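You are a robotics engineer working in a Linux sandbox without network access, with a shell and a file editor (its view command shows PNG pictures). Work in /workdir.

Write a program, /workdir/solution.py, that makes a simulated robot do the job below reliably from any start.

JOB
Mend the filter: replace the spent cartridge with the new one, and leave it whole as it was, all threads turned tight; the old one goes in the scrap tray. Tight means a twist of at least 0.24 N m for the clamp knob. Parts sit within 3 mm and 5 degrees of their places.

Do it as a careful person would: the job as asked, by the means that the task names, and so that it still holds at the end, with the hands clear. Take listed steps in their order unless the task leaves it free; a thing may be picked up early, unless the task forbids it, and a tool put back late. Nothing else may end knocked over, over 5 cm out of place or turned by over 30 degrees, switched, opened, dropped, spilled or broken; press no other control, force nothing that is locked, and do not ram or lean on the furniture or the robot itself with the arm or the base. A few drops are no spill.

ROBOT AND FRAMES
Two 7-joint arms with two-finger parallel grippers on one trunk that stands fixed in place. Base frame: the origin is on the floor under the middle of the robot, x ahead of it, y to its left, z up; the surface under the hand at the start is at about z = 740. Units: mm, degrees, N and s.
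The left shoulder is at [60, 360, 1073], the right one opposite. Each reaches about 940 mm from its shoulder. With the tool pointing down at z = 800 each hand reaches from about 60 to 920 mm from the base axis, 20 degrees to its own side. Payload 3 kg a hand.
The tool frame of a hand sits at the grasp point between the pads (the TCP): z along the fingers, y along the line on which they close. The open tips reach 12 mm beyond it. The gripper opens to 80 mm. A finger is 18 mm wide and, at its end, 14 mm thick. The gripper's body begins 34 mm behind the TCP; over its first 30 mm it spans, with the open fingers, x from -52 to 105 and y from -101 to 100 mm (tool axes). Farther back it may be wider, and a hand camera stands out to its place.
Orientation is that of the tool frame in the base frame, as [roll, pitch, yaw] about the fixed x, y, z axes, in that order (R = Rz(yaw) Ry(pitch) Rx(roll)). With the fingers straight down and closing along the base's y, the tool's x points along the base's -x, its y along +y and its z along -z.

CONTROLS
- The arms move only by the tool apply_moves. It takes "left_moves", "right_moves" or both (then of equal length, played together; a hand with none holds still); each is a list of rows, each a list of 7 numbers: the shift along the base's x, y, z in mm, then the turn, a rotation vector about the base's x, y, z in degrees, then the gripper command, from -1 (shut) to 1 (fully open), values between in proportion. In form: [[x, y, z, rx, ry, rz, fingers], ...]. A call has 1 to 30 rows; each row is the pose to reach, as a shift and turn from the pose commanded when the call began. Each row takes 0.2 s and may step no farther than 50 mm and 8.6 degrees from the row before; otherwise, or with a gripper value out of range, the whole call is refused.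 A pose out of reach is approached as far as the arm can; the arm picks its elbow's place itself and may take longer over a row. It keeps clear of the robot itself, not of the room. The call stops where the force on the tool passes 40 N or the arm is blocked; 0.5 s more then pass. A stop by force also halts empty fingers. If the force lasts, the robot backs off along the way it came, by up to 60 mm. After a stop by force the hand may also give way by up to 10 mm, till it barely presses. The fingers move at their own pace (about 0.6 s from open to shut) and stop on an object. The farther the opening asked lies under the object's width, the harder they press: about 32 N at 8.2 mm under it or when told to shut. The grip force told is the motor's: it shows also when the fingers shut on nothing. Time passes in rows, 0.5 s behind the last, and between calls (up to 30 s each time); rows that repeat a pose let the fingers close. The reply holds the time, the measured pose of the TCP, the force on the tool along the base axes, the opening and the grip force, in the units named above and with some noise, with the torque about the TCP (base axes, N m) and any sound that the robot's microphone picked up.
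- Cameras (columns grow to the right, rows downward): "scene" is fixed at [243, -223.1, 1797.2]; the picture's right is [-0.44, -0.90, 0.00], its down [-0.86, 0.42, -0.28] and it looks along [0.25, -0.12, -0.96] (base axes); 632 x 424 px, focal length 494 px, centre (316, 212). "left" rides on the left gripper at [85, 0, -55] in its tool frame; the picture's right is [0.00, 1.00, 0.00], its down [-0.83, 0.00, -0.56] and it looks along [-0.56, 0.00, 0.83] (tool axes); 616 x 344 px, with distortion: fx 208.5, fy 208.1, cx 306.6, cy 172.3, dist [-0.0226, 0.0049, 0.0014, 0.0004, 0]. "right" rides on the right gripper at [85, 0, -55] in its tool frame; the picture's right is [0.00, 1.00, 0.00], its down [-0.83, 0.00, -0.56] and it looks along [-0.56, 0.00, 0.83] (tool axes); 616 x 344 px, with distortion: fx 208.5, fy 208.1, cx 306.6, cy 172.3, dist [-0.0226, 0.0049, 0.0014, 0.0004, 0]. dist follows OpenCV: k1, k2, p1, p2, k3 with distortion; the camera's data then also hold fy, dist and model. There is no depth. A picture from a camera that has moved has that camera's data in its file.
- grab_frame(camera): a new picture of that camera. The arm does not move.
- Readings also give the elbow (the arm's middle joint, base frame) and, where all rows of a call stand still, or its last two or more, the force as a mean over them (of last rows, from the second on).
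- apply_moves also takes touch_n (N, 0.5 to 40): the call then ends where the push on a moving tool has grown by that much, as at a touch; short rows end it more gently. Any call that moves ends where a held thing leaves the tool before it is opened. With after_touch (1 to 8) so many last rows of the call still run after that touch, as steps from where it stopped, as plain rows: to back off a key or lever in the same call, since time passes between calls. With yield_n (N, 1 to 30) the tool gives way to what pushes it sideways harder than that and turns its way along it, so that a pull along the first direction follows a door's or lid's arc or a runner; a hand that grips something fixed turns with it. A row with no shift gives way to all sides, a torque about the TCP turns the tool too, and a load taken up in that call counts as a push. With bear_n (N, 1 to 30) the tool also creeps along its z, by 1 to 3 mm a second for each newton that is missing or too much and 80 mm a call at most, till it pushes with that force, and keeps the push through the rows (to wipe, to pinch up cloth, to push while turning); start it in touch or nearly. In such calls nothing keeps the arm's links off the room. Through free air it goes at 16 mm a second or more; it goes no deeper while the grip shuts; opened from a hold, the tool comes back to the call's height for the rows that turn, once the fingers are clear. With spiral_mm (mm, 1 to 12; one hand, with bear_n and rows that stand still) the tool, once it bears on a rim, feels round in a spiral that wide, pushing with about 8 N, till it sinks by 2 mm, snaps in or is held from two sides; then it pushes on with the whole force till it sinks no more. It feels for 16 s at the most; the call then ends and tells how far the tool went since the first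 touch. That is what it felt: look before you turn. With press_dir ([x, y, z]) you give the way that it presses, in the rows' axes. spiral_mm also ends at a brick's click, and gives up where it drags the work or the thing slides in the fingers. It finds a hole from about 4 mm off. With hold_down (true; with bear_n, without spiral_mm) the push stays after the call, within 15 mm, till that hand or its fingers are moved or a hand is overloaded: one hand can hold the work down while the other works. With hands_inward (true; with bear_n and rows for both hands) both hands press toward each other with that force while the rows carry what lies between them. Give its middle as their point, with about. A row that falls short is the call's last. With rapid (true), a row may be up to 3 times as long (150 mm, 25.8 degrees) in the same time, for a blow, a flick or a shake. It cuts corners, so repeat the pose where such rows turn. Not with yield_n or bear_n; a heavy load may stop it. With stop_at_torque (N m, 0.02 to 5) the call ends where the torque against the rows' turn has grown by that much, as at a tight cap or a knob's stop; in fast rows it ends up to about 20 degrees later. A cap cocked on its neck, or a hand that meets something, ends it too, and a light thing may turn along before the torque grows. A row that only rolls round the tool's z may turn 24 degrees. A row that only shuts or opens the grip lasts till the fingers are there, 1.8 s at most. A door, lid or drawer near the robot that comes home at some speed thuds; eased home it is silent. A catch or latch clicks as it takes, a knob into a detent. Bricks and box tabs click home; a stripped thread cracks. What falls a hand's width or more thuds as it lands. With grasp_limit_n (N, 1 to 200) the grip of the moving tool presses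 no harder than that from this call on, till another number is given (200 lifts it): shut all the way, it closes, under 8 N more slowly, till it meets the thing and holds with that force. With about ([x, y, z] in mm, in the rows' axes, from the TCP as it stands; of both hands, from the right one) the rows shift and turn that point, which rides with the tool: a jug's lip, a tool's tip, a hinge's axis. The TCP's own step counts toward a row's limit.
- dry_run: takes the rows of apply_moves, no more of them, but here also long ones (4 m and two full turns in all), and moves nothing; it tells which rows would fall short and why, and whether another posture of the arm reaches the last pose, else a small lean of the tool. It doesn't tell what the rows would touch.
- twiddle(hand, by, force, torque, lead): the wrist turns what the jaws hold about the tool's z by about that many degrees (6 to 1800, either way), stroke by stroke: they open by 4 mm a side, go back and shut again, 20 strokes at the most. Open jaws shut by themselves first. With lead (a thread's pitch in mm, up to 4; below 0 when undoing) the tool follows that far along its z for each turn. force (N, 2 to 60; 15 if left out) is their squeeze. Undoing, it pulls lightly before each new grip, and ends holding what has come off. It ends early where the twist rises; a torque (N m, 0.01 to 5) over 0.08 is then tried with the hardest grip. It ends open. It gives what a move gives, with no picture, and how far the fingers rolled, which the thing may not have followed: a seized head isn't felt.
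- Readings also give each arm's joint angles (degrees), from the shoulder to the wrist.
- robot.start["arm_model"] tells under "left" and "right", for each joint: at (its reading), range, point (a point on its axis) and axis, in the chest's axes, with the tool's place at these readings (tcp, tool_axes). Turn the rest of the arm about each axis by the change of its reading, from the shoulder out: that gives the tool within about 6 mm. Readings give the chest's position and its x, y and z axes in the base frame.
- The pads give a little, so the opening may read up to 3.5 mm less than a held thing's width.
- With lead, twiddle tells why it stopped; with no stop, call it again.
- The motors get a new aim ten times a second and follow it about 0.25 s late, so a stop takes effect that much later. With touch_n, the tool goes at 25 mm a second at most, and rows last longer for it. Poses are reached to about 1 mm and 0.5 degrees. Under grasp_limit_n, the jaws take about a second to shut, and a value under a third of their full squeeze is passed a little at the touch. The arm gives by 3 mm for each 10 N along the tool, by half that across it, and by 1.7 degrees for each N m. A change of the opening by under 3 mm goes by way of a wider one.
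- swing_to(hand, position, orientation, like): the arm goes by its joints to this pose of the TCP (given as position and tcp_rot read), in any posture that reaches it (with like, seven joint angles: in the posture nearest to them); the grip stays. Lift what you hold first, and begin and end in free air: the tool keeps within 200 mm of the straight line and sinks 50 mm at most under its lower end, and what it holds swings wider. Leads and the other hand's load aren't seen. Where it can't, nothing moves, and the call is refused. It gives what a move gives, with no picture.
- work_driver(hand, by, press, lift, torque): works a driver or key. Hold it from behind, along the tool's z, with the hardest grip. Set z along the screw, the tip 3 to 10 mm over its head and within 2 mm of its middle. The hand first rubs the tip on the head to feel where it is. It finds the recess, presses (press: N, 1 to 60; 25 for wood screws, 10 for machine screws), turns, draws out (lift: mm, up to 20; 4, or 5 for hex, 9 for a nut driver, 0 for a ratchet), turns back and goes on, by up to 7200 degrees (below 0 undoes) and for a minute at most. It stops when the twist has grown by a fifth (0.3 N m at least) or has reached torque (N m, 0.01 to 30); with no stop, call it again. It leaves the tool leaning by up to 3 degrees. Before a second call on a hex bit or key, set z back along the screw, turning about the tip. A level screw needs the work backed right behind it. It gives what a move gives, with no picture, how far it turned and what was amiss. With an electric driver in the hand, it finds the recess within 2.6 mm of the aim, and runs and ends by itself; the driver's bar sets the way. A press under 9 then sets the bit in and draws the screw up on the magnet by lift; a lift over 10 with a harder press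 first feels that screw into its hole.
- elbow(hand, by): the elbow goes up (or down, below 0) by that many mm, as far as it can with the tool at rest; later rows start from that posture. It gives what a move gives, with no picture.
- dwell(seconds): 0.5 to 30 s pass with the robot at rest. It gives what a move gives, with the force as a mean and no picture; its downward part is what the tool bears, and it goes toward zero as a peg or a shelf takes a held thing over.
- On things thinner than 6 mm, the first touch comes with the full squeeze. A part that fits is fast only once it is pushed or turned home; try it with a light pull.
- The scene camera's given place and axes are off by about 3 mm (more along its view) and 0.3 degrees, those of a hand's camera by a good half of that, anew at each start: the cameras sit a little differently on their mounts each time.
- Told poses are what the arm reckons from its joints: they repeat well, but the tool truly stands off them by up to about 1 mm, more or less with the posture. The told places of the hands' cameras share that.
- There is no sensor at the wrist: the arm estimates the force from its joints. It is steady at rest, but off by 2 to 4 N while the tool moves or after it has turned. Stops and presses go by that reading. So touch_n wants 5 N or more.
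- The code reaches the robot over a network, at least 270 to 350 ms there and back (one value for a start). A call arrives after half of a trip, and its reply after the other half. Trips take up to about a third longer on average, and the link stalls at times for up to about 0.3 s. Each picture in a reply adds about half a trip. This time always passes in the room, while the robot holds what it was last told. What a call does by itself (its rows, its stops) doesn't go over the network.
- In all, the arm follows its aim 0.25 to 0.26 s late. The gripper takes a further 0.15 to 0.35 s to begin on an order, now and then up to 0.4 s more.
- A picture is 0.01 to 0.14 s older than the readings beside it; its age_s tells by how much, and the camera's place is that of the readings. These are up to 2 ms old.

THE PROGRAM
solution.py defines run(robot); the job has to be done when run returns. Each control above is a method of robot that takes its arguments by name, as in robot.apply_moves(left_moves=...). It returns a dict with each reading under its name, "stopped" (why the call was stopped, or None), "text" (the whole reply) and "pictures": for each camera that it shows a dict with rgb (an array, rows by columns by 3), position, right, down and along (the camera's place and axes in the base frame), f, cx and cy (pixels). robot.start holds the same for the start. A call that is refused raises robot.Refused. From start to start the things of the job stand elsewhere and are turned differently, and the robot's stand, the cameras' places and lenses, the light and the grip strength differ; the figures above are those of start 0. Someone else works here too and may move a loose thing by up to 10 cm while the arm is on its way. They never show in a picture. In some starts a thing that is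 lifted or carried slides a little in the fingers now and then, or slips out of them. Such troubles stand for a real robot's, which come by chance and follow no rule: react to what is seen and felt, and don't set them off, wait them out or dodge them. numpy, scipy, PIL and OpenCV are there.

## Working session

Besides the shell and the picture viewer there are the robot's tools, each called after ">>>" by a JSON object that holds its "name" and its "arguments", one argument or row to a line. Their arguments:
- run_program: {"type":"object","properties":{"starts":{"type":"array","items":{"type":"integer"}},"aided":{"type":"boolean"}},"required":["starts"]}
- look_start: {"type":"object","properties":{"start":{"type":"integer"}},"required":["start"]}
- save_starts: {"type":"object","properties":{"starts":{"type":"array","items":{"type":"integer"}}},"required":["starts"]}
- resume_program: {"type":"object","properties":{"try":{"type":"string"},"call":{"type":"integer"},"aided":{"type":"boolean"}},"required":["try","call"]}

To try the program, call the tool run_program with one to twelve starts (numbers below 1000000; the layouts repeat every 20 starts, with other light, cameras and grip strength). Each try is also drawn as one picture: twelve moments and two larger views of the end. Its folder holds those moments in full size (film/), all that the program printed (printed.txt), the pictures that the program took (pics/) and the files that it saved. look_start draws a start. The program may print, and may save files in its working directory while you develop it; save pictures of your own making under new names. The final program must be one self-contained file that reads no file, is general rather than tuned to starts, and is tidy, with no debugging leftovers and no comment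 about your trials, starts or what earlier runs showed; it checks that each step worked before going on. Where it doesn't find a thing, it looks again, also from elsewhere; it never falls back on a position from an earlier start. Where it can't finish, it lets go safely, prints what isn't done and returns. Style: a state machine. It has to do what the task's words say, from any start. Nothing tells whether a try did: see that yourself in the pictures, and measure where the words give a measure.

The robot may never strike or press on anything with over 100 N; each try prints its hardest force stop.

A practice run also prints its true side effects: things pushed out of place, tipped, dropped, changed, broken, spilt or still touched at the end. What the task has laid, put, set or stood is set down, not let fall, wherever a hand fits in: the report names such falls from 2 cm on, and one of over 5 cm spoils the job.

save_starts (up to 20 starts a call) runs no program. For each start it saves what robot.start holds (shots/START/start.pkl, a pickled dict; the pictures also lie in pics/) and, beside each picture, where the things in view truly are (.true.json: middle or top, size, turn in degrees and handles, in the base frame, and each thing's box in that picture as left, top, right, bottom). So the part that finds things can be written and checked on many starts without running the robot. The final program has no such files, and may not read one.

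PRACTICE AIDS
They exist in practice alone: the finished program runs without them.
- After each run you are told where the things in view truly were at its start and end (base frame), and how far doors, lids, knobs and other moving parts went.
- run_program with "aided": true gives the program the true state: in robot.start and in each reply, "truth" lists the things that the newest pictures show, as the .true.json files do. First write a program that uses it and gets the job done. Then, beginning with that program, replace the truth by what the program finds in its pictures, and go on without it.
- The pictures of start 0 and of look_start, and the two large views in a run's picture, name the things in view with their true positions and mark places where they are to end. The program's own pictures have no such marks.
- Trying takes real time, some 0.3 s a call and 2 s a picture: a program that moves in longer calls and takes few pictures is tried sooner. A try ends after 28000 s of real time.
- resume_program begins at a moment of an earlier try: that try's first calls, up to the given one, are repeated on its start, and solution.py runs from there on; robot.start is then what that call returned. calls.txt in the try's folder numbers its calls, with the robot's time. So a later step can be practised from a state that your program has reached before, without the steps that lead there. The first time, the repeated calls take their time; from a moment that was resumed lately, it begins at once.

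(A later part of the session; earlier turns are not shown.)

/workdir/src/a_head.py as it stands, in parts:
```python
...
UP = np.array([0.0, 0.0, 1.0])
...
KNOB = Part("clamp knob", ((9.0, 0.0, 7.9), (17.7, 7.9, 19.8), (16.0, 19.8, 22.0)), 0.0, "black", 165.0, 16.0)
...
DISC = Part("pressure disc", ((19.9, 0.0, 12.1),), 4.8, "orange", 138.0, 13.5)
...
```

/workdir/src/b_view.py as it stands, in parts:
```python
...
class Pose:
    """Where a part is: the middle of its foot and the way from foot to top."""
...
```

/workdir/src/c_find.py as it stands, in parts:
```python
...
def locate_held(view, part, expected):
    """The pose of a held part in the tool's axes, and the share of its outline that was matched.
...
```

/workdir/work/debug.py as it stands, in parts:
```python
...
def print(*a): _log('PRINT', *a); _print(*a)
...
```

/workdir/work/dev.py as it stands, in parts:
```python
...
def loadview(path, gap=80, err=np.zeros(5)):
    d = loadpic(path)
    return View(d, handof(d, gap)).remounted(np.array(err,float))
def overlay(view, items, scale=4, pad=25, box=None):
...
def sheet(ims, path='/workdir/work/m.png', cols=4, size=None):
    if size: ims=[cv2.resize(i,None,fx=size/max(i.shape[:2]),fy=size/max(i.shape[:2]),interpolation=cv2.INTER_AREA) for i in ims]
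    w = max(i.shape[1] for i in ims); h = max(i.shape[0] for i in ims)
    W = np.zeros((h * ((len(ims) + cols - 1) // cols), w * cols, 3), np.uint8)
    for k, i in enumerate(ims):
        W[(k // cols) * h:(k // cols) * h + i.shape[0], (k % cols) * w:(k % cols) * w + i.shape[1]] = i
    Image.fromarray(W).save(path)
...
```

```bash
cd /workdir && ls runs runs/009_start4 && cut -c1-330 runs/009_start4/log.txt | awk '/STATE fit/{f=1} f' | head -150
```

```text
runs:
002_start0
003_start0
004_start0
005_start0
006_start1
006_start2
007_start3
008_start3
009_start4

runs/009_start4:
calls.txt
film
film.png
log.txt
pics
printed.txt
solution.py
132 260.4 STATE fit ('new cartridge', 'rod')
133 262.9   mv 8 r [441.6, 18.6, 1050.8] [-179.9, 0.1, 165.1] F [-0.5, 0.9, -2.6] gap 45.1 38.4 q [14, -1, 30, 122, 0, 58, 60] el -303  TRUE [442.0, 18.0, 995.0] foot 945.0 tilt 0
134 265.4   mv 8 r [489.4, -184.7, 1051.3] [179.9, -0.2, 179.9] F [0.2, 0.6, -0.8] gap 45.1 39.0 q [6, -13, 15, 136, 4, 57, 19] el -338  TRUE [489.0, -185.0, 996.0] foot 946.0 tilt 0
135 265.4   pic #18
135 265.4   locate_held new cartridge foot [  0.35  -0.19 105.41] swing -0.1 roll 0.2 share 0.76 centre [ 488.93 -184.63  995.89] TRUE [489.0, -185.0, 996.0] foot 945.0 tilt 0
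136 267.3   mv 1 r [489.9, -184.7, 1028.2] [179.9, -0.2, 179.9] F [0.2, 0.7, -0.1] gap 45.1 38.6 q [6, -12, 15, 138, 4, 54, 19] el -337  TRUE [490.0, -185.0, 973.0] foot 922.0 tilt 0
137 269.6   mv 7 r [489.9, -184.7, 1018.8] [179.9, -0.2, 179.9] F [-2.7, 0.8, -0.6] gap 45.1 38.7 q [6, -11, 16, 139, 4, 52, 19] el -336  TRUE [490.0, -185.0, 963.0] foot 913.0 tilt 0
138 274.9   mv 22 r [489.5, -184.5, 911.6] [179.9, -0.2, 179.9] F [1.6, 0.1, -0.1] gap 45.1 38.7 q [6, 1, 16, 144, 0, 35, 22] el -328  TRUE [490.0, -185.0, 856.0] foot 806.0 tilt 0
139 279.1   mv 16 r [490.5, -184.3, 883.6] [179.9, -0.2, 179.9] F [-0.6, -0.7, -0.3] gap 45.1 38.7 q [6, 6, 16, 144, -3, 31, 24] el -326 stopped in row 16 TOUCH  TRUE [490.0, -185.0, 828.0] foot 778.0 tilt 0
139 279.1 STATE check_seat ('new cartridge', 'rod')
140 280.9   mv 1 r [490.5, -184.3, 883.6] [179.9, -0.2, 179.9] F [-0.5, -0.3, -0.9] gap 66.0 0.0 q [6, 6, 16, 144, -3, 31, 24] el -326  
141 282.4   mv 3 r [489.4, -184.7, 957.4] [179.8, 0.0, 179.9] F [-0.8, -0.3, -1.2] gap 66.0 0.2 q [6, -5, 16, 143, 2, 42, 21] el -332  
142 283.5   mv 1 r [489.4, -184.8, 957.1] [179.9, 0.0, 179.9] F [-1.3, -0.6, -0.8] gap 66.0 0.0 q [6, -5, 16, 142, 2, 42, 21] el -332  
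143 283.5   pic #19
143 283.5   seat_error 0.2772875717775814
143 283.5 STATE take ('pressure disc', 'rod')
144 286.8   mv 9 r [365.2, -154.3, 956.7] [180.0, -0.2, 134.9] F [2.8, -0.5, 1.1] gap 60.0 0.0 q [10, -23, 26, 159, 15, 43, 68] el -334  
145 286.8   pic #20
145 286.8   locate pressure disc reach 0 -> [ 366.28 -153.87  740.  ] [0. 0. 1.] 0.88 TRUE [367.0, -154.0, 746.0] foot 740.0 tilt 0
145 286.8   locate clamp knob reach 0 -> [366.98 -73.32 740.  ] [0. 0. 1.] 0.80 TRUE [366.0, -72.0, 751.0] foot 740.0 tilt 0
145 286.8   locate housing reach 0 -> [548.84 -10.22 740.  ] [0. 0. 1.] 0.85 TRUE [547.0, -11.0, 807.0] foot 740.0 tilt 0
145 286.8   locate pressure disc reach 0 -> [ 366.26 -153.89  740.  ] [0. 0. 1.] 0.88 TRUE [367.0, -154.0, 746.0] foot 740.0 tilt 0
146 289.6   mv 6 r [366.1, -153.5, 798.6] [-179.9, 0.1, 135.0] F [1.8, -0.3, 0.6] gap 60.0 0.1 q [7, 11, 21, 160, -22, 11, 95] el -313  
147 289.6   pic #21
147 289.6   locate pressure disc reach 0 -> [ 366.55 -154.31  740.  ] [0. 0. 1.] 0.90 TRUE [367.0, -154.0, 746.0] foot 740.0 tilt 0
148 291.3   mv 1 r [365.8, -154.0, 773.2] [180.0, 0.1, 135.0] F [3.2, -1.2, 0.7] gap 60.0 0.1 q [14, 17, 12, 158, -31, 7, 102] el -302  
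149 293.2   mv 5 r [366.9, -154.5, 753.5] [180.0, 0.1, 134.9] F [0.3, -1.5, 0.8] gap 60.0 0.1 q [23, 21, 4, 157, -29, 3, 101] el -282  
150 295.4   mv 1 r [366.8, -154.4, 753.5] [180.0, 0.1, 134.9] F [-0.4, -1.1, 0.6] gap 39.1 39.1 q [23, 21, 4, 157, -29, 3, 101] el -281  
150 295.4 STATE lift ('pressure disc', 'rod')
150 295.4 STATE fit ('pressure disc', 'rod')
151 297.8   mv 8 r [366.4, -153.9, 958.7] [180.0, 0.1, 134.9] F [-0.7, 0.3, -1.5] gap 39.1 38.8 q [10, -23, 26, 159, 14, 43, 68] el -334  TRUE [366.0, -154.0, 951.0] foot 945.0 tilt 0
152 300.5   mv 9 r [489.7, -185.0, 958.4] [179.9, -0.2, 179.9] F [-3.7, 0.2, -0.5] gap 39.1 39.4 q [6, -5, 16, 142, 2, 42, 21] el -332  TRUE [489.0, -185.0, 951.0] foot 945.0 tilt 0
153 300.5   pic #22
153 300.5   locate_held pressure disc foot [ 3.71  0.02 10.52] swing -4.6 roll 0.0 share 0.51 centre [ 486.46 -184.96  953.92] TRUE [489.0, -185.0, 951.0] foot 945.0 tilt 0
154 302.3   mv 1 r [492.6, -184.4, 934.3] [-179.8, 4.4, 179.8] F [-4.5, -0.4, 0.5] gap 39.1 39.0 q [6, -3, 16, 146, -2, 33, 24] el -330  TRUE [493.0, -185.0, 927.0] foot 919.0 tilt 4
155 304.2   mv 7 r [492.7, -184.2, 930.4] [-179.8, 4.4, 179.8] F [1.3, -0.7, 0.2] gap 39.1 39.0 q [6, -2, 16, 146, -2, 32, 25] el -330 stopped in row 5 TOUCH l TRUE [493.0, -184.0, 923.0] foot 916.0 tilt 4
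155 304.2 PRINT the pressure disc caught on its way down
156 305.2   mv 1 r [492.2, -184.4, 935.7] [-179.8, 4.4, 179.8] F [2.4, -0.5, -1.8] gap 39.1 38.6 q [6, -3, 16, 146, -2, 33, 24] el -330  TRUE [493.0, -185.0, 928.0] foot 921.0 tilt 4
157 305.2   pic #23
157 305.2   locate_held pressure disc foot [ 4.96 -0.01  8.43] swing -6.7 roll 0.1 share 0.55 centre [ 488.15 -184.39  932.96] TRUE [493.0, -185.0, 929.0] foot 921.0 tilt 4
158 307.0   mv 1 r [493.0, -184.7, 934.4] [-180.0, 6.5, 179.8] F [1.1, -1.3, -0.2] gap 39.1 39.2 q [6, -3, 16, 147, -3, 30, 25] el -330  TRUE [494.0, -185.0, 927.0] foot 919.0 tilt 6
159 308.7   mv 8 r [493.0, -184.7, 931.0] [-180.0, 6.4, 179.8] F [1.0, 1.8, 1.7] gap 39.1 39.1 q [6, -3, 16, 147, -4, 30, 26] el -330 stopped in row 4 TOUCH l TRUE [494.0, -185.0, 924.0] foot 916.0 tilt 6
160 317.8   mv 3 r [490.3, -184.7, 891.4] [-179.8, 5.3, 180.0] F [0.2, 0.1, 0.7] gap 39.1 39.1 q [6, 3, 16, 148, -7, 25, 28] el -327 the right tool went since the first touch: [-3.3, -0.2, -39.5] | stopped in row 3 (right hand): it sank and bears again, or is held from two sides; the commanded pose is now t TRUE [491.0, -185.0, 
161 319.2   mv 3 r [490.3, -184.5, 891.3] [-179.9, 5.3, 180.0] F [-0.3, 0.2, 0.2] gap 39.1 38.9 q [6, 3, 16, 148, -7, 25, 28] el -327 stopped in row 3 TOUCH l TRUE [491.0, -185.0, 884.0] foot 878.0 tilt 0
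161 319.2 PRINT the pressure disc caught on its way down
162 320.3   mv 1 r [490.2, -185.0, 896.4] [-179.8, 5.3, 179.9] F [0.5, 1.0, -1.3] gap 39.1 39.0 q [6, 2, 16, 147, -6, 26, 28] el -328  TRUE [491.0, -185.0, 889.0] foot 883.0 tilt 0
163 320.3   pic #24
163 320.3   locate_held pressure disc foot [ 0.59  0.37 12.73] swing -6.7 roll 0.0 share 0.51 centre [ 490.93 -184.66  889.72] TRUE [491.0, -185.0, 889.0] foot 883.0 tilt 0
164 322.0   mv 1 r [489.0, -184.5, 900.4] [-180.0, 6.6, 180.0] F [3.0, 1.1, -2.1] gap 39.1 38.9 q [6, 1, 16, 148, -7, 24, 28] el -328  TRUE [490.0, -185.0, 893.0] foot 887.0 tilt 1
165 324.2   mv 7 r [489.2, -185.0, 891.5] [-180.0, 6.5, 179.9] F [-1.5, 0.2, 1.9] gap 39.1 38.7 q [6, 3, 16, 148, -8, 23, 29] el -328 stopped in row 7 TOUCH l TRUE [490.0, -185.0, 884.0] foot 878.0 tilt 0
165 324.2 STATE check_seat ('pressure disc', 'rod')
166 325.7   mv 1 r [489.3, -185.0, 891.5] [-180.0, 6.5, 179.9] F [-1.5, 0.0, 2.0] gap 60.0 0.1 q [6, 3, 16, 148, -8, 23, 29] el -328  
167 327.2   mv 3 r [488.7, -184.9, 956.9] [-180.0, 6.5, 179.9] F [-1.7, 0.0, -0.1] gap 60.0 0.1 q [7, -7, 16, 147, -1, 34, 24] el -332  
168 328.4   mv 2 r [489.8, -184.8, 957.5] [180.0, 0.1, -180.0] F [-0.9, -0.9, 1.9] gap 60.0 0.1 q [7, -5, 16, 142, 2, 42, 21] el -332  
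169 328.4   pic #25
169 328.4   seat_error 1.5491620777617698
169 328.4 STATE take ('housing', 'rod')
170 331.4   mv 7 r [548.9, -10.1, 957.2] [180.0, -0.1, 164.9] F [-0.9, -2.5, 0.1] gap 79.9 0.1 q [17, 17, 20, 114, -8, 50, 56] el -284  
171 331.4   pic #26
171 331.4   locate housing reach 0 -> [547.   -10.47 740.  ] [0. 0. 1.] 0.79 TRUE [547.0, -11.0, 807.0] foot 740.0 tilt 0
171 331.4   locate housing reach 0 -> [546.99 -10.47 740.  ] [0. 0. 1.] 0.79 TRUE [547.0, -11.0, 807.0] foot 740.0 tilt 0
172 333.3   mv 2 r [547.0, -10.4, 920.1] [179.9, 0.0, 164.9] F [1.0, -0.9, 1.9] gap 79.9 0.1 q [18, 21, 19, 116, -9, 45, 57] el -279  
173 333.3   pic #27
173 333.3   locate housing reach 0 -> [547.15 -10.45 740.  ] [0. 0. 1.] 0.85 TRUE [547.0, -11.0, 807.0] foot 740.0 tilt 0
174 335.0   mv 1 r [546.5, -10.0, 895.4] [179.9, 0.0, 164.9] F [0.0, -0.6, 2.2] gap 79.9 0.0 q [18, 23, 18, 116, -10, 42, 58] el -275  
175 337.9   mv 10 r [547.4, -10.8, 856.2] [179.9, 0.0, 164.9] F [-0.2, -1.5, -1.1] gap 79.9 0.0 q [19, 27, 17, 116, -12, 38, 59] el -267  
176 340.0   mv 1 r [547.3, -10.9, 855.9] [179.9, 0.0, 164.9] F [-1.1, -1.9, -0.8] gap 59.3 39.1 q [19, 27, 17, 116, -12, 38, 59] el -267  
176 340.0 STATE lift ('housing', 'rod')
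176 340.0 STATE fit ('housing', 'rod')
177 342.5   mv 8 r [547.1, -10.7, 1061.2] [179.9, 0.0, 164.9] F [0.0, -1.6, -3.8] gap 59.3 38.6 q [17, 10, 20, 108, -4, 63, 53] el -295  TRUE [547.0, -11.0, 1013.0] foot 945.0 tilt 0
178 344.8   mv 7 r [489.5, -184.5, 1061.2] [179.9, 0.1, 179.8] F [-1.1, 0.1, -3.0] gap 59.3 39.5 q [10, -14, 12, 135, 4, 58, 20] el -343  TRUE [490.0, -185.0, 1013.0] foot 945.0 tilt 0
179 344.8   pic #28
179 344.8   locate_held housing foot [  0.06  -0.09 115.56] swing 0.3 roll 0.1 share 0.61 centre [ 489.19 -184.36 1013.14] TRUE [490.0, -185.0, 1012.0] foot 945.0 tilt 0
180 346.8   mv 1 r [489.9, -184.1, 1039.3] [179.8, -0.4, 179.8] F [0.2, -2.2, -1.5] gap 59.3 39.2 q [10, -12, 12, 137, 4, 55, 20] el -341  TRUE [490.0, -184.0, 991.0] foot 923.0 tilt 0
181 349.0   mv 7 r [490.2, -184.3, 1028.7] [179.8, -0.4, 179.8] F [-1.2, 1.3, -0.3] gap 59.3 38.8 q [10, -11, 12, 138, 3, 54, 20] el -340  TRUE [490.0, -184.0, 980.0] foot 913.0 tilt 0
182 354.4   mv 23 r [490.2, -184.7, 914.0] [179.8, -0.4, 179.8] F [0.7, 0.9, -0.9] gap 59.3 39.3 q [9, 1, 13, 144, 0, 36, 22] el -328  TRUE [490.0, -185.0, 865.0] foot 798.0 tilt 0
183 358.5   mv 16 r [490.7, -184.6, 886.2] [179.8, -0.4, 179.8] F [0.0, -0.6, 2.1] gap 59.3 39.0 q [10, 5, 12, 144, -2, 31, 23] el -325 stopped in row 16 TOUCH  TRUE [490.0, -185.0, 837.0] foot 770.0 tilt 0
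183 358.5 STATE check_seat ('housing', 'rod')
184 359.9   mv 1 r [490.8, -184.6, 886.2] [179.8, -0.4, 179.8] F [-0.8, -0.2, 2.1] gap 79.2 0.1 q [10, 5, 12, 144, -2, 31, 23] el -325  
185 361.4   mv 3 r [490.7, -184.6, 957.0] [179.8, -0.3, 179.8] F [0.2, -1.1, -1.6] gap 79.2 0.1 q [10, -4, 13, 142, 2, 42, 21] el -333  
186 362.5   mv 1 r [489.5, -184.4, 956.7] [179.9, 0.2, 179.8] F [0.7, -1.1, -1.1] gap 79.2 0.1 q [10, -5, 13, 143, 2, 42, 21] el -333  
187 362.5   pic #29
187 362.5   seat_error 0.5459224246833797
187 362.5 STATE take ('clamp knob', 'rod')
188 365.1   mv 6 r [366.6, -73.1, 956.7] [-179.9, 0.0, -149.9] F [-1.7, -0.5, -0.4] gap 55.2 0.0 q [22, -12, 21, 150, 7, 41, 8] el -329  
189 365.1   pic #30
189 365.1   locate clamp knob reach 0 -> [366.03 -72.5  740.  ] [0. 0. 1.] 0.80 TRUE [366.0, -72.0, 751.0] foot 740.0 tilt 0
189 365.1   locate clamp knob reach 0 -> [366.02 -72.5  740.  ] [0. 0. 1.] 0.80 TRUE [366.0, -72.0, 751.0] foot 740.0 tilt 0
190 367.9   mv 6 r [366.1, -72.8, 807.0] [180.0, 0.0, -149.9] F [-4.0, -0.9, -0.4] gap 55.2 0.0 q [23, 14, 17, 152, -15, 16, 24] el -278  
191 367.9   pic #31
191 367.9   locate clamp knob reach 0 -> [366.33 -71.74 740.  ] [0. 0. 1.] 0.59 TRUE [366.0, -72.0, 751.0] foot 740.0 tilt 0
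192 369.7   mv 1 r [366.2, -72.0, 782.2] [-180.0, 0.0, -150.0] F [-1.9, -1.2, -0.2] gap 55.2 0.0 q [26, 19, 13, 150, -19, 12, 27] el -265  
193 371.9   mv 7 r [366.3, -71.3, 756.2] [-180.0, 0.0, -150.0] F [-0.1, -0.8, -0.1] gap 55.2 0.1 q [30, 23, 9, 148, -22, 9, 30] el -249  
194 373.9   mv 1 r [366.4, -72.0, 756.2] [180.0, 0.0, -149.9] F [-0.5, 0.8, 1.1] gap 34.8 39.2 q [30, 23, 9, 149, -23, 9, 30] el -250  
194 373.9 STATE lift ('clamp knob', 'rod')
194 373.9 STATE fit ('clamp knob', 'rod')
195 376.4   mv 8 r [365.8, -71.7, 960.5] [180.0, 0.0, -149.9] F [0.1, 0.0, -1.1] gap 34.8 39.1 q [20, -13, 24, 150, 8, 42, 7] el -328  TRUE [365.0, -72.0, 955.0] foot 944.0 tilt 0
196 378.5   mv 6 r [489.7, -185.1, 961.4] [179.7, -0.1, -179.9] F [0.6, 1.0, -1.9] gap 34.8 39.0 q [7, -5, 15, 142, 2, 43, 20] el -332  TRUE [489.0, -185.0, 956.0] foot 945.0 tilt 0
197 378.5   pic #32
197 378.5   locate_held clamp knob foot [-2.39  0.29 17.35] swing 1.1 roll -0.1 share 0.62 centre [ 491.87 -184.79  955.05] TRUE [489.0, -185.0, 956.0] foot 945.0 tilt 0
198 380.2   mv 1 r [487.1, -184.4, 940.1] [180.0, -1.2, -179.8] F [0.9, -0.5, 0.4] gap 34.8 39.2 q [7, -2, 16, 143, 2, 41, 21] el -330  TRUE [486.0, -184.0, 935.0] foot 924.0 tilt 1
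199 382.5   mv 7 r [488.3, -184.5, 933.2] [179.9, -0.9, -179.8] F [1.3, 2.0, 3.4] gap 34.8 38.7 q [7, -2, 16, 143, 1, 39, 21] el -330  TRUE [487.0, -185.0, 928.0] foot 917.0 tilt 1
200 383.9   mv 3 r [488.2, -184.5, 933.2] [180.0, -0.9, -179.9] F [0.8, -0.4, 0.8] gap 34.8 38.8 q [7, -2, 16, 143, 1, 39, 21] el -330 stopped in row 2 TOUCH l TRUE [487.0, -185.0, 928.0] foot 917.0 tilt 1
200 383.9 PRINT the clamp knob caught on its way down
201 385.0   mv 1 r [488.1, -184.6, 937.7] [180.0, -0.9, -179.9] F [-0.8, -1.4, -0.5] gap 34.8 39.4 q [7, -2, 16, 143, 1, 40, 21] el -330  TRUE [487.0, -185.0, 933.0] foot 921.0 tilt 1
202 385.0   pic #33
202 385.0   locate_held clamp knob foot [-4.89  0.25 18.87] swing 5.2 roll -0.1 share 0.56 centre [ 491.87 -184.37  929.73] TRUE [487.0, -185.0, 933.0] foot 921.0 tilt 1
203 386.7   mv 1 r [486.3, -184.7, 939.6] [180.0, -5.1, -179.8] F [0.2, 0.2, -1.0] gap 34.8 39.0 q [7, -1, 15, 140, 3, 46, 20] el -330  TRUE [485.0, -185.0, 935.0] foot 922.0 tilt 5
204 388.6   mv 5 r [487.3, -184.8, 933.5] [179.9, -5.2, -179.9] F [-0.2, -0.8, 3.8] gap 34.8 38.9 q [6, 0, 15, 140, 3, 45, 20] el -329  TRUE [486.0, -185.0, 929.0] foot 916.0 tilt 5
205 390.1   mv 3 r [487.1, -184.8, 933.5] [179.9, -5.0, -179.9] F [0.9, 0.6, -0.5] gap 34.8 39.0 q [7, 0, 15, 140, 3, 44, 20] el -329 stopped in row 3 TOUCH l TRUE [486.0, -185.0, 929.0] foot 916.0 tilt 5
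206 399.3   mv 3 r [491.0, -184.6, 928.0] [179.7, -4.8, 179.8] F [0.1, 0.8, -0.4] gap 34.6 38.5 q [6, 1, 15, 140, 3, 43, 20] el -329 the right tool went since the first touch: [4.2, 0.2, -5.2] | stopped in row 3 (right hand): it sank and bears again, or is held from two sides; the commanded pose is now t TRUE [490.0, -185.0, 923
207 400.4   mv 1 r [491.0, -184.6, 928.0] [179.7, -4.8, 179.9] F [-0.5, -0.6, 2.1] gap 34.6 38.9 q [6, 1, 15, 140, 3, 43, 20] el -329  TRUE [490.0, -185.0, 923.0] foot 912.0 tilt 0
207 400.4 STATE screw_on ('clamp knob', 'rod')
208 401.8   mv 1 r [491.3, -184.8, 927.2] [179.7, -4.8, 179.8] F [0.6, -1.2, -0.7] gap 46.6 0.0 q [6, 1, 15, 140, 3, 43, 20] el -329  
209 404.3   mv 8 r [490.8, -184.4, 927.4] [179.7, -4.6, 3.8] F [-5.0, -1.6, -3.0] gap 46.6 0.0 q [8, -2, 14, 146, -2, 31, -159] el -330  
210 406.3   mv 1 r [491.1, -184.7, 927.5] [179.7, -4.6, 3.7] F [-6.1, -1.1, -2.3] gap 34.8 11.8 q [8, -2, 14, 146, -2, 31, -159] el -330  
211 409.5   mv 11 r [489.7, -184.4, 926.6] [179.9, -4.8, 111.4] F [7.0, 2.6, 3.8] gap 34.1 10.6 q [8, -1, 13, 144, 8, 37, 84] el -331  
212 411.4   mv 1 r [489.6, -184.5, 926.6] [179.9, -4.7, 111.3] F [10.2, 1.4, 1.4] gap 46.1 0.1 q [8, -1, 13, 144, 8, 37, 84] el -331  
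213 414.4   mv 11 r [491.3, -184.5, 925.9] [179.7, -4.8, -0.5] F [0.1, 0.1, 0.2] gap 46.1 0.0 q [9, -2, 13, 146, -3, 31, -154] el -330  
214 416.5   mv 1 r [491.4, -184.8, 926.1] [179.7, -4.8, -0.6] F [1.1, -0.5, 0.1] gap 34.8 11.7 q [9, -2, 13, 146, -4, 31, -154] el -330  
215 419.6   mv 11 r [489.5, -184.1, 925.4] [179.9, -4.8, 107.0] F [4.9, 0.3, 2.8] gap 34.1 11.6 q [9, -1, 12, 144, 8, 37, 88] el -330  
216 421.5   mv 1 r [489.5, -184.1, 925.4] [179.9, -4.8, 107.0] F [10.5, 0.4, 2.4] gap 46.1 0.0 q [9, -1, 12, 144, 8, 37, 88] el -330  
217 424.6   mv 11 r [491.4, -184.5, 925.2] [179.7, -4.8, -0.6] F [0.2, -0.2, 0.4] gap 46.1 0.1 q [10, -2, 13, 146, -4, 31, -154] el -330  
218 426.9   mv 1 r [491.3, -184.7, 925.2] [179.8, -4.8, -1.0] F [0.1, 0.9, 0.4] gap 34.1 11.1 q [10, -2, 13, 146, -3, 31, -154] el -330  
219 429.9   mv 11 r [489.4, -183.2, 923.8] [179.9, -4.7, 106.6] F [5.7, 5.0, 3.2] gap 34.1 11.4 q [10, 0, 12, 144, 8, 36, 88] el -330  
220 431.6   mv 1 r [489.4, -183.2, 923.9] [179.8, -4.6, 106.8] F [9.4, 0.6, 1.3] gap 46.1 0.0 q [10, 0, 12, 144, 8, 36, 88] el -330  
221 434.8   mv 11 r [491.0, -185.0, 923.9] [179.9, -4.9, -0.3] F [-0.3, 0.4, 0.7] gap 46.1 0.0 q [10, -2, 12, 147, -3, 30, -154] el -330  
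222 437.0   mv 1 r [491.3, -184.8, 923.7] [179.9, -4.9, -0.7] F [-0.8, -0.9, 0.0] gap 34.1 11.0 q [10, -2, 12, 147, -3, 30, -154] el -330  
223 440.1   mv 11 r [489.4, -183.2, 922.7] [179.9, -4.6, 107.1] F [6.8, 4.9, 1.0] gap 34.1 12.0 q [10, 0, 11, 144, 8, 36, 88] el -330  
224 442.0   mv 1 r [489.4, -183.2, 922.7] [-180.0, -4.6, 106.9] F [11.2, 0.7, 2.0] gap 46.1 0.0 q [10, 0, 11, 144, 8, 36, 88] el -330  
225 445.1   mv 11 r [491.2, -184.2, 923.3] [179.8, -4.8, -0.1] F [0.0, 0.4, -0.5] gap 46.1 0.1 q [10, -1, 12, 146, -3, 30, -154] el -330  
226 447.2   mv 1 r [491.1, -184.7, 923.0] [-179.9, -4.7, -0.5] F [0.5, 0.9, -0.8] gap 34.1 11.9 q [10, -1, 12, 147, -3, 30, -155] el -330  
227 450.3   mv 11 r [489.5, -183.4, 921.6] [-179.9, -4.7, 106.8] F [6.9, 0.5, 3.7] gap 34.1 11.5 q [11, 0, 10, 144, 8, 36, 88] el -330  
228 452.2   mv 1 r [489.4, -183.4, 921.6] [-179.9, -4.7, 106.9] F [10.4, 0.5, 2.1] gap 46.1 0.0 q [11, 0, 10, 144, 8, 36, 88] el -330  
229 455.3   mv 11 r [490.9, -184.6, 922.6] [179.7, -4.8, 0.0] F [0.3, -1.3, 1.8] gap 46.1 0.0 q [10, -1, 12, 146, -4, 30, -155] el -330  
230 457.4   mv 1 r [490.9, -184.7, 922.7] [179.5, -4.7, -0.4] F [0.4, -0.2, 1.1] gap 34.1 11.6 q [10, -1, 12, 146, -4, 31, -154] el -330  
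231 460.5   mv 11 r [489.2, -183.4, 921.0] [179.9, -4.8, 107.5] F [7.5, 3.5, 2.7] gap 34.1 12.0 q [11, 0, 10, 144, 8, 36, 87] el -330  
232 462.2   mv 1 r [489.2, -183.4, 921.0] [179.9, -4.8, 107.4] F [10.5, 0.5, 1.8] gap 46.1 0.0 q [11, 0, 10, 144, 8, 36, 88] el -330  
233 465.3   mv 11 r [491.0, -184.5, 921.6] [179.7, -4.9, -0.4] F [0.5, 0.2, -0.8] gap 46.1 0.0 q [10, -1, 12, 147, -4, 30, -154] el -330  
234 467.4   mv 1 r [491.1, -184.7, 921.3] [179.7, -4.9, -0.8] F [-0.8, -0.2, 1.6] gap 34.1 11.4 q [10, -1, 12, 146, -4, 30, -153] el -330  
235 470.5   mv 11 r [489.3, -183.2, 920.2] [-180.0, -4.7, 106.5] F [5.9, 2.2, 1.1] gap 34.1 11.5 q [11, 0, 10, 144, 8, 36, 88] el -330  
235 470.5 STATE tighten ('clamp knob', 'rod')
236 472.2   mv 1 r [489.3, -183.2, 920.1] [180.0, -4.7, 106.7] F [11.0, 1.3, -0.3] gap 46.1 0.1 q [11, 0, 10, 144, 8, 36, 88] el -330  
237 474.5   mv 7 r [490.8, -183.9, 920.6] [179.6, -4.7, -104.2] F [3.2, 0.7, -1.0] gap 46.1 0.0 q [10, 1, 13, 141, -6, 41, -48] el -326  
238 514.6   mv twiddle r [489.9, -184.4, 920.1] [178.7, -4.8, -102.4] F [3.7, 0.1, -1.4] gap 53.3 0.1 q [10, 2, 12, 141, -5, 42, -50] el -326 fingers rolled: 400.0 | strokes: 5 | stopped: the twist at the wrist rose to the torque asked for 
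239 516.3   mv 2 r [489.6, -184.7, 956.8] [178.7, -4.8, -102.4] F [2.5, -0.3, -1.8] gap 60.2 0.1 q [10, -3, 13, 140, -3, 47, -52] el -331  
240 520.2   mv 15 r [489.5, -184.7, 957.4] [180.0, 0.1, -180.0] F [7.6, -0.6, -1.2] gap 60.2 0.0 q [8, -5, 14, 142, 2, 42, 21] el -332  
241 520.2   pic #34
241 520.2   seat_error 0.6642343248466079
242 520.2   pic #35
```

View /workdir/runs/009_start4/film.png

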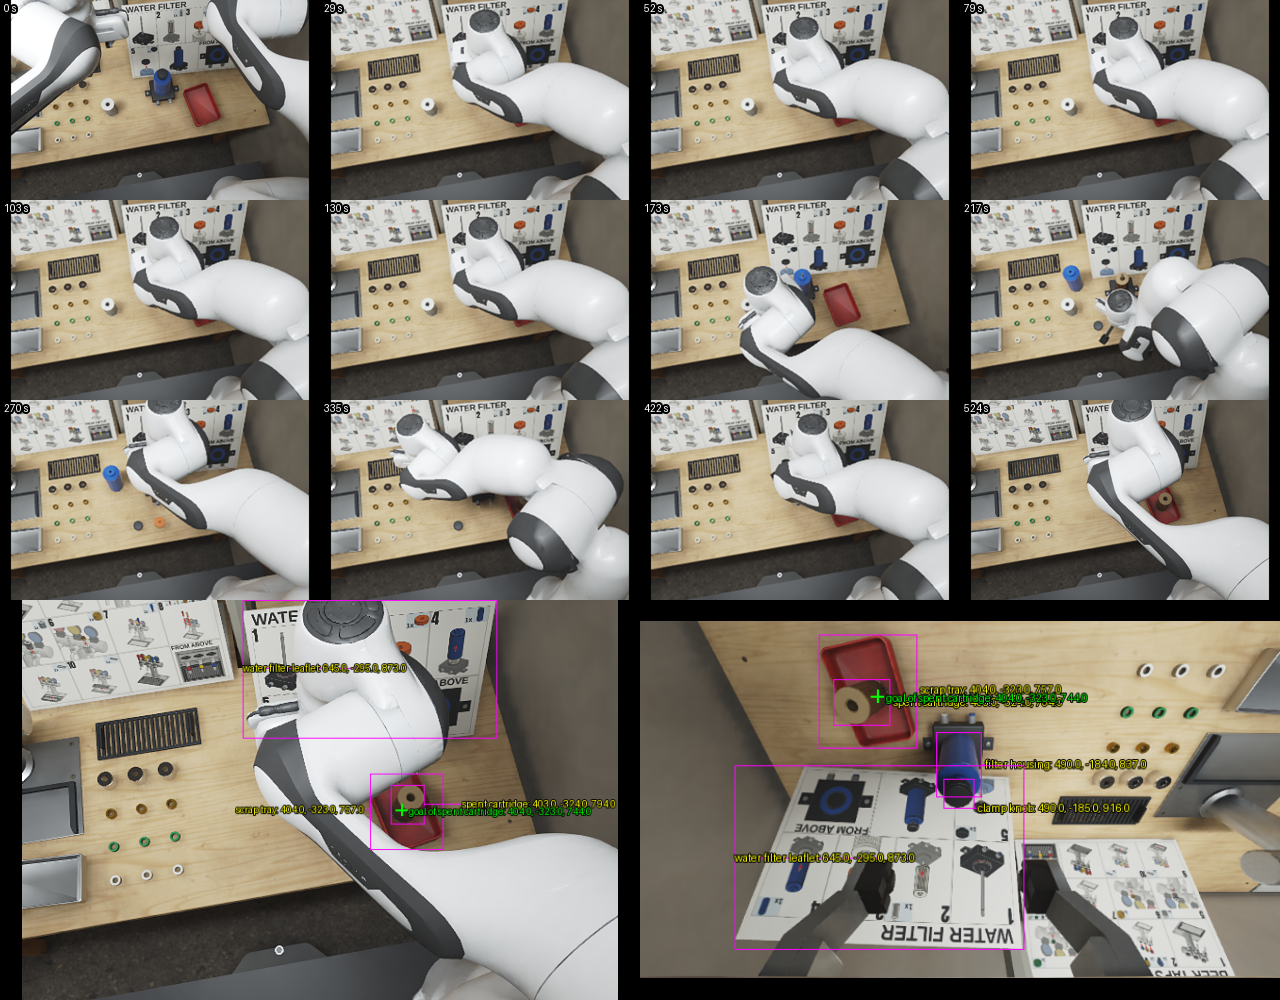

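```bash
cd /workdir && cat work/dev.py; ls runs/009_start4/pics | grep png | tr '\n' ' '; cut -c1-300 runs/009_start4/log.txt | awk '/STATE fit/{exit} 1' | grep -v " mv " 
```

```text
import json, glob, os, sys, pickle, copy, time, types
import numpy as np, cv2
from PIL import Image
src = ''.join(open(f).read() for f in sorted(glob.glob('/workdir/src/*.py')))
open('/workdir/work/sol.py','w').write(src)
sys.path.insert(0,'/workdir/work')
from sol import *
import sol
np.set_printoptions(precision=2, suppress=True, linewidth=160)
def loadpic(path):
    d = json.load(open(path[:-4] + '.json')); d['rgb'] = np.array(Image.open(path).convert('RGB')); return d
CAM = np.array([[0,1,0],[-0.8269,0,-0.5623],[-0.5623,0,0.8269]])
def handof(d, gap=80):
    A = np.array([d['right'], d['down'], d['along']])
    R = A.T @ CAM
    return (np.array(d['position']) - R @ [85,0,-55], R, gap)
def loadview(path, gap=80, err=np.zeros(5)):
    d = loadpic(path)
    return View(d, handof(d, gap)).remounted(np.array(err,float))
def overlay(view, items, scale=4, pad=25, box=None):
    T = [trace(view, p, q) for p, q in items]
    allp = np.concatenate([t[1][t[3]] if t[3].any() else t[1] for t in T])
    lo = np.maximum(allp.min(0) - pad, 0).astype(int); hi = np.minimum(allp.max(0) + pad, view.rgb.shape[1::-1]).astype(int)
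    if box: lo, hi = np.array(box[:2]), np.array(box[2:])
    im = view.rgb[lo[1]:hi[1], lo[0]:hi[0]]
    im = (255 * (im / 255) ** 0.7).astype(np.uint8)
    im = cv2.resize(im, None, fx=scale, fy=scale, interpolation=cv2.INTER_CUBIC)
    for t in T:
        for p in t[1][t[3]]:
            cv2.circle(im, tuple(((p - lo + 0.5) * scale - 0.5).round().astype(int)), 1, (0, 255, 0), -1)
    return im
def sheet(ims, path='/workdir/work/m.png', cols=4, size=None):
    if size: ims=[cv2.resize(i,None,fx=size/max(i.shape[:2]),fy=size/max(i.shape[:2]),interpolation=cv2.INTER_AREA) for i in ims]
    w = max(i.shape[1] for i in ims); h = max(i.shape[0] for i in ims)
    W = np.zeros((h * ((len(ims) + cols - 1) // cols), w * cols, 3), np.uint8)
    for k, i in enumerate(ims):
        W[(k // cols) * h:(k // cols) * h + i.shape[0], (k % cols) * w:(k % cols) * w + i.shape[1]] = i
    Image.fromarray(W).save(path)
def starttruth(s):
    T={}
    for c in ['scene','left','right']:
        for t in json.load(open(f'/workdir/shots/{s}/pics/000_{c}.true.json'))['things']:
            T.setdefault(t['name'],t)
    return T
000_left.png 000_right.png 000_scene.png 005_right.png 008_right.png 012_right.png 016_right.png 018_right.png 021_right.png 099_right.png 106_right.png 116_right.png 122_right.png 131_right.png 138_right.png 147_right.png 149_right.png 155_right.png 158_right.png 161_right.png 167_right.png 176_right.png 179_right.png 181_right.png 188_right.png 192_right.png 199_right.png 205_right.png 207_right.png 209_right.png 216_right.png 225_right.png 227_right.png 229_right.png 236_right.png 241_right.png 285_right.png 286_right.png   0   0.0 STATE find_filter ('clamp knob', 'bench')
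  2   5.6   locate closed filter reach 350 -> [ 488.14 -186.03  770.  ] [0. 0. 1.] 0.79 TRUE [490.0, -185.0, 837.0] foot 770.0 tilt 0
  2   5.6 STATE survey ('clamp knob', 'bench')
  4   9.9   pic #1
  4   9.9   locate closed filter reach 30 -> [ 488.06 -186.43  770.  ] [0. 0. 1.] 0.72 TRUE [490.0, -185.0, 837.0] foot 770.0 tilt 0
  4   9.9   locate_tray (array([ 401.06, -322.93]), 10) [([404.0, -323.0, 744.0], 100.0)]
  6  14.2   pic #2
  6  14.2   locate closed filter reach 30 -> [ 487.75 -186.75  770.  ] [0. 0. 1.] 0.80 TRUE [490.0, -185.0, 837.0] foot 770.0 tilt 0
  6  14.2   locate_tray (array([ 400.75, -324.75]), 10) [([404.0, -323.0, 744.0], 100.0)]
  6  14.2   locate new cartridge reach 400 -> [439.89  16.52 740.  ] [0. 0. 1.] 0.73 TRUE [443.0, 18.0, 790.0] foot 740.0 tilt 0
  6  14.2   locate new cartridge reach 400 -> [439.9   16.01 740.  ] [0. 0. 1.] 0.82 TRUE [443.0, 18.0, 790.0] foot 740.0 tilt 0
  6  14.2 STATE calibrate ('clamp knob', 'bench')
  9  24.4   pic #3
  9  24.4   locate closed filter reach 10 -> [ 488.72 -186.21  770.  ] [0. 0. 1.] 0.74 TRUE [490.0, -185.0, 837.0] foot 770.0 tilt 0
 12  28.8   pic #4
 12  28.8   locate closed filter reach 10 -> [ 490.97 -183.46  770.  ] [0. 0. 1.] 0.71 TRUE [490.0, -185.0, 837.0] foot 770.0 tilt 0
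 14  31.4   pic #5
 14  31.4   locate closed filter reach 10 -> [ 489.85 -186.88  770.  ] [0. 0. 1.] 0.71 TRUE [490.0, -185.0, 837.0] foot 770.0 tilt 0
 16  34.3   pic #6
 16  34.3   locate closed filter reach 10 -> [ 487.95 -183.72  770.  ] [0. 0. 1.] 0.77 TRUE [490.0, -185.0, 837.0] foot 770.0 tilt 0
 16  34.3   CAL [ 489.68 -184.46] [-0.58  1.16 -0.32 -0.12 -0.72] TRUE [490.0, -185.0, 837.0] foot 770.0 tilt 0
 16  34.3 STATE take ('clamp knob', 'bench')
 20  44.0 STATE unscrew ('clamp knob', 'bench')
 73 152.3 STATE lift ('clamp knob', 'bench')
 74 153.8 STATE put_on_bench ('clamp knob', 'bench')
 74 153.8   free_spot [367.75 -70.75]
 76 160.7   pic #7
 76 160.7   locate_held clamp knob foot [-2.1   0.31 17.68] swing -0.2 roll -0.1 share 0.63 centre [369.09 -69.99 954.32] TRUE [367.0, -71.0, 955.0] foot 944.0 tilt 0
 76 160.7   locate_tray (array([ 428.35, -329.55]), 100) [([404.0, -323.0, 744.0], 100.0)]
 76 160.7 STATE set_down ('clamp knob', 'bench')
 82 170.7   pic #8
 82 170.7   locate clamp knob reach 10 -> [366.32 -71.66 740.  ] [0. 0. 1.] 0.66 TRUE [366.0, -72.0, 751.0] foot 740.0 tilt 0
 82 170.7 STATE take ('housing', 'bench')
 87 180.7 STATE lift ('housing', 'bench')
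 88 184.3 STATE put_on_bench ('housing', 'bench')
 88 184.3   free_spot [547.75 -10.75]
 90 186.8   pic #9
 90 186.8   locate_held housing foot [ -0.12   0.05 116.33] swing -0.2 roll 0.1 share 0.71 centre [ 548.02  -10.67 1012.57] TRUE [548.0, -11.0, 1012.0] foot 945.0 tilt 0
 90 186.8   locate_tray (array([ 400.6, -322.8]), 15) [([404.0, -323.0, 744.0], 100.0)]
 90 186.8 STATE set_down ('housing', 'bench')
 95 195.9   pic #10
 95 195.9   locate housing reach 10 -> [547.12 -10.4  740.  ] [0. 0. 1.] 0.84 TRUE [547.0, -11.0, 807.0] foot 740.0 tilt 0
 95 195.9 STATE take ('pressure disc', 'bench')
100 204.8 STATE lift ('pressure disc', 'bench')
101 206.9 STATE put_on_bench ('pressure disc', 'bench')
101 206.9   free_spot [ 367.75 -154.75]
103 209.7   pic #11
103 209.7   locate_held pressure disc foot [-2.02  0.35 13.73] swing -0.1 roll -0.1 share 0.69 centre [ 369.09 -156.1   951.02] TRUE [368.0, -155.0, 952.0] foot 946.0 tilt 0
103 209.7   locate new cartridge reach 0 -> [443.29  19.69 740.  ] [0. 0. 1.] 0.83 TRUE [443.0, 18.0, 790.0] foot 740.0 tilt 0
103 209.7   locate clamp knob reach 0 -> [366.61 -70.53 740.  ] [0. 0. 1.] 0.80 TRUE [366.0, -72.0, 751.0] foot 740.0 tilt 0
103 209.7   locate housing reach 0 -> [549.25 -10.09 740.  ] [0. 0. 1.] 0.85 TRUE [547.0, -11.0, 807.0] foot 740.0 tilt 0
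103 209.7   locate_tray (array([ 401.35, -310.8 ]), 10) [([404.0, -323.0, 744.0], 100.0)]
103 209.7 STATE set_down ('pressure disc', 'bench')
109 219.8   pic #12
109 219.8   locate pressure disc reach 10 -> [ 366.49 -154.21  740.  ] [0. 0. 1.] 0.90 TRUE [367.0, -154.0, 746.0] foot 740.0 tilt 0
109 219.8 STATE take ('spent cartridge', 'tray')
114 230.4 STATE lift ('spent cartridge', 'tray')
115 234.0 STATE put_in_tray ('spent cartridge', 'tray')
117 236.1   pic #13
117 236.1   locate_held spent cartridge foot [ -0.53   0.42 106.18] swing 0.0 roll -0.1 share 0.78 centre [ 401.91 -310.85  994.92] TRUE [401.0, -311.0, 995.0] foot 945.0 tilt 0
117 236.1   locate new cartridge reach 0 -> [442.36  19.32 740.  ] [0. 0. 1.] 0.86 TRUE [443.0, 18.0, 790.0] foot 740.0 tilt 0
117 236.1   locate clamp knob reach 0 -> [365.71 -71.65 740.  ] [0. 0. 1.] 0.85 TRUE [366.0, -72.0, 751.0] foot 740.0 tilt 0
117 236.1   locate housing reach 0 -> [548.67  -9.49 740.  ] [0. 0. 1.] 0.83 TRUE [547.0, -11.0, 807.0] foot 740.0 tilt 0
117 236.1   locate pressure disc reach 0 -> [ 365.96 -153.57  740.  ] [0. 0. 1.] 0.84 TRUE [367.0, -154.0, 746.0] foot 740.0 tilt 0
117 236.1   locate_tray (array([ 403.35, -323.8 ]), 10) [([404.0, -323.0, 744.0], 100.0)]
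119 238.4   pic #14
119 238.4   locate_held spent cartridge foot [ -1.2    0.2  106.16] swing 0.1 roll 0.0 share 0.79 centre [ 404.24 -323.58  995.44] TRUE [404.0, -324.0, 995.0] foot 945.0 tilt 0
119 238.4   locate new cartridge reach 0 -> [442.6   19.17 740.  ] [0. 0. 1.] 0.84 TRUE [443.0, 18.0, 790.0] foot 740.0 tilt 0
119 238.4   locate clamp knob reach 0 -> [365.67 -71.7  740.  ] [0. 0. 1.] 0.85 TRUE [366.0, -72.0, 751.0] foot 740.0 tilt 0
119 238.4   locate housing reach 0 -> [548.49  -9.39 740.  ] [0. 0. 1.] 0.85 TRUE [547.0, -11.0, 807.0] foot 740.0 tilt 0
119 238.4   locate pressure disc reach 0 -> [ 365.98 -153.63  740.  ] [0. 0. 1.] 0.85 TRUE [367.0, -154.0, 746.0] foot 740.0 tilt 0
119 238.4   locate_tray (array([ 403.35, -323.8 ]), 10) [([404.0, -323.0, 744.0], 100.0)]
119 238.4 STATE set_down ('spent cartridge', 'tray')
124 247.2   pic #15
124 247.2   locate spent cartridge reach 10 -> [ 402.43 -323.54  744.  ] [0. 0. 1.] 0.56 TRUE [403.0, -324.0, 794.0] foot 744.0 tilt 0
124 247.2 STATE take ('new cartridge', 'rod')
127 252.7   pic #16
127 252.7   locate new cartridge reach 0 -> [442.06  18.55 740.  ] [0. 0. 1.] 0.81 TRUE [443.0, 18.0, 790.0] foot 740.0 tilt 0
127 252.7   locate new cartridge reach 0 -> [442.06  18.55 740.  ] [0. 0. 1.] 0.81 TRUE [443.0, 18.0, 790.0] foot 740.0 tilt 0
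127 252.7   locate clamp knob reach 0 -> [365.26 -72.84 740.  ] [0. 0. 1.] 0.83 TRUE [366.0, -72.0, 751.0] foot 740.0 tilt 0
127 252.7   locate housing reach 0 -> [547.4  -10.51 740.  ] [0. 0. 1.] 0.84 TRUE [547.0, -11.0, 807.0] foot 740.0 tilt 0
127 252.7   locate pressure disc reach 0 -> [ 365.47 -154.51  740.  ] [0. 0. 1.] 0.86 TRUE [367.0, -154.0, 746.0] foot 740.0 tilt 0
129 254.8   pic #17
129 254.8   locate new cartridge reach 0 -> [442.59  18.71 740.  ] [0. 0. 1.] 0.79 TRUE [443.0, 18.0, 790.0] foot 740.0 tilt 0
132 260.4 STATE lift ('new cartridge', 'rod')
```

```bash
cd /workdir && cat > work/h1.py <<'E'
from dev import *
err=[-0.58,1.16,-0.32,-0.12,-0.72]
ims=[]
for f,part,gap,g in ((99,KNOB,34.8,16.5),(236,KNOB,34.8,16.2),(131,DISC,39.1,13.5),(192,DISC,39.1,13.5)):
    v=loadview(f'/workdir/runs/009_start4/pics/{f:03d}_right.png',gap,err)
    p,R,_=v.hand
    e=Pose(UP*g,-UP)
    r,s=locate_held(v,part,e)
    print(f,r,s)
    for q in (e,r):
        ims.append(overlay(v,[(part,Pose(p+R@q.foot,R@q.axis))],scale=5,box=(245,195,375,315)))
sheet(ims,cols=2,size=520)
E
cd work && python3 h1.py
```

```text
99 Pose(foot=array([-3.36,  0.14, 18.91]), axis=array([ 0.01, -0.  , -1.  ])) 0.6267280027692784
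236 Pose(foot=array([-2.39,  0.14, 18.05]), axis=array([ 0.02, -0.  , -1.  ])) 0.7168539706272273
131 Pose(foot=array([-2.78,  0.12, 15.14]), axis=array([ 0., -0., -1.])) 0.717574167382288
192 Pose(foot=array([ 1.2 ,  0.09, 12.22]), axis=array([-0.06,  0.  , -1.  ])) 0.5694452871951748
```

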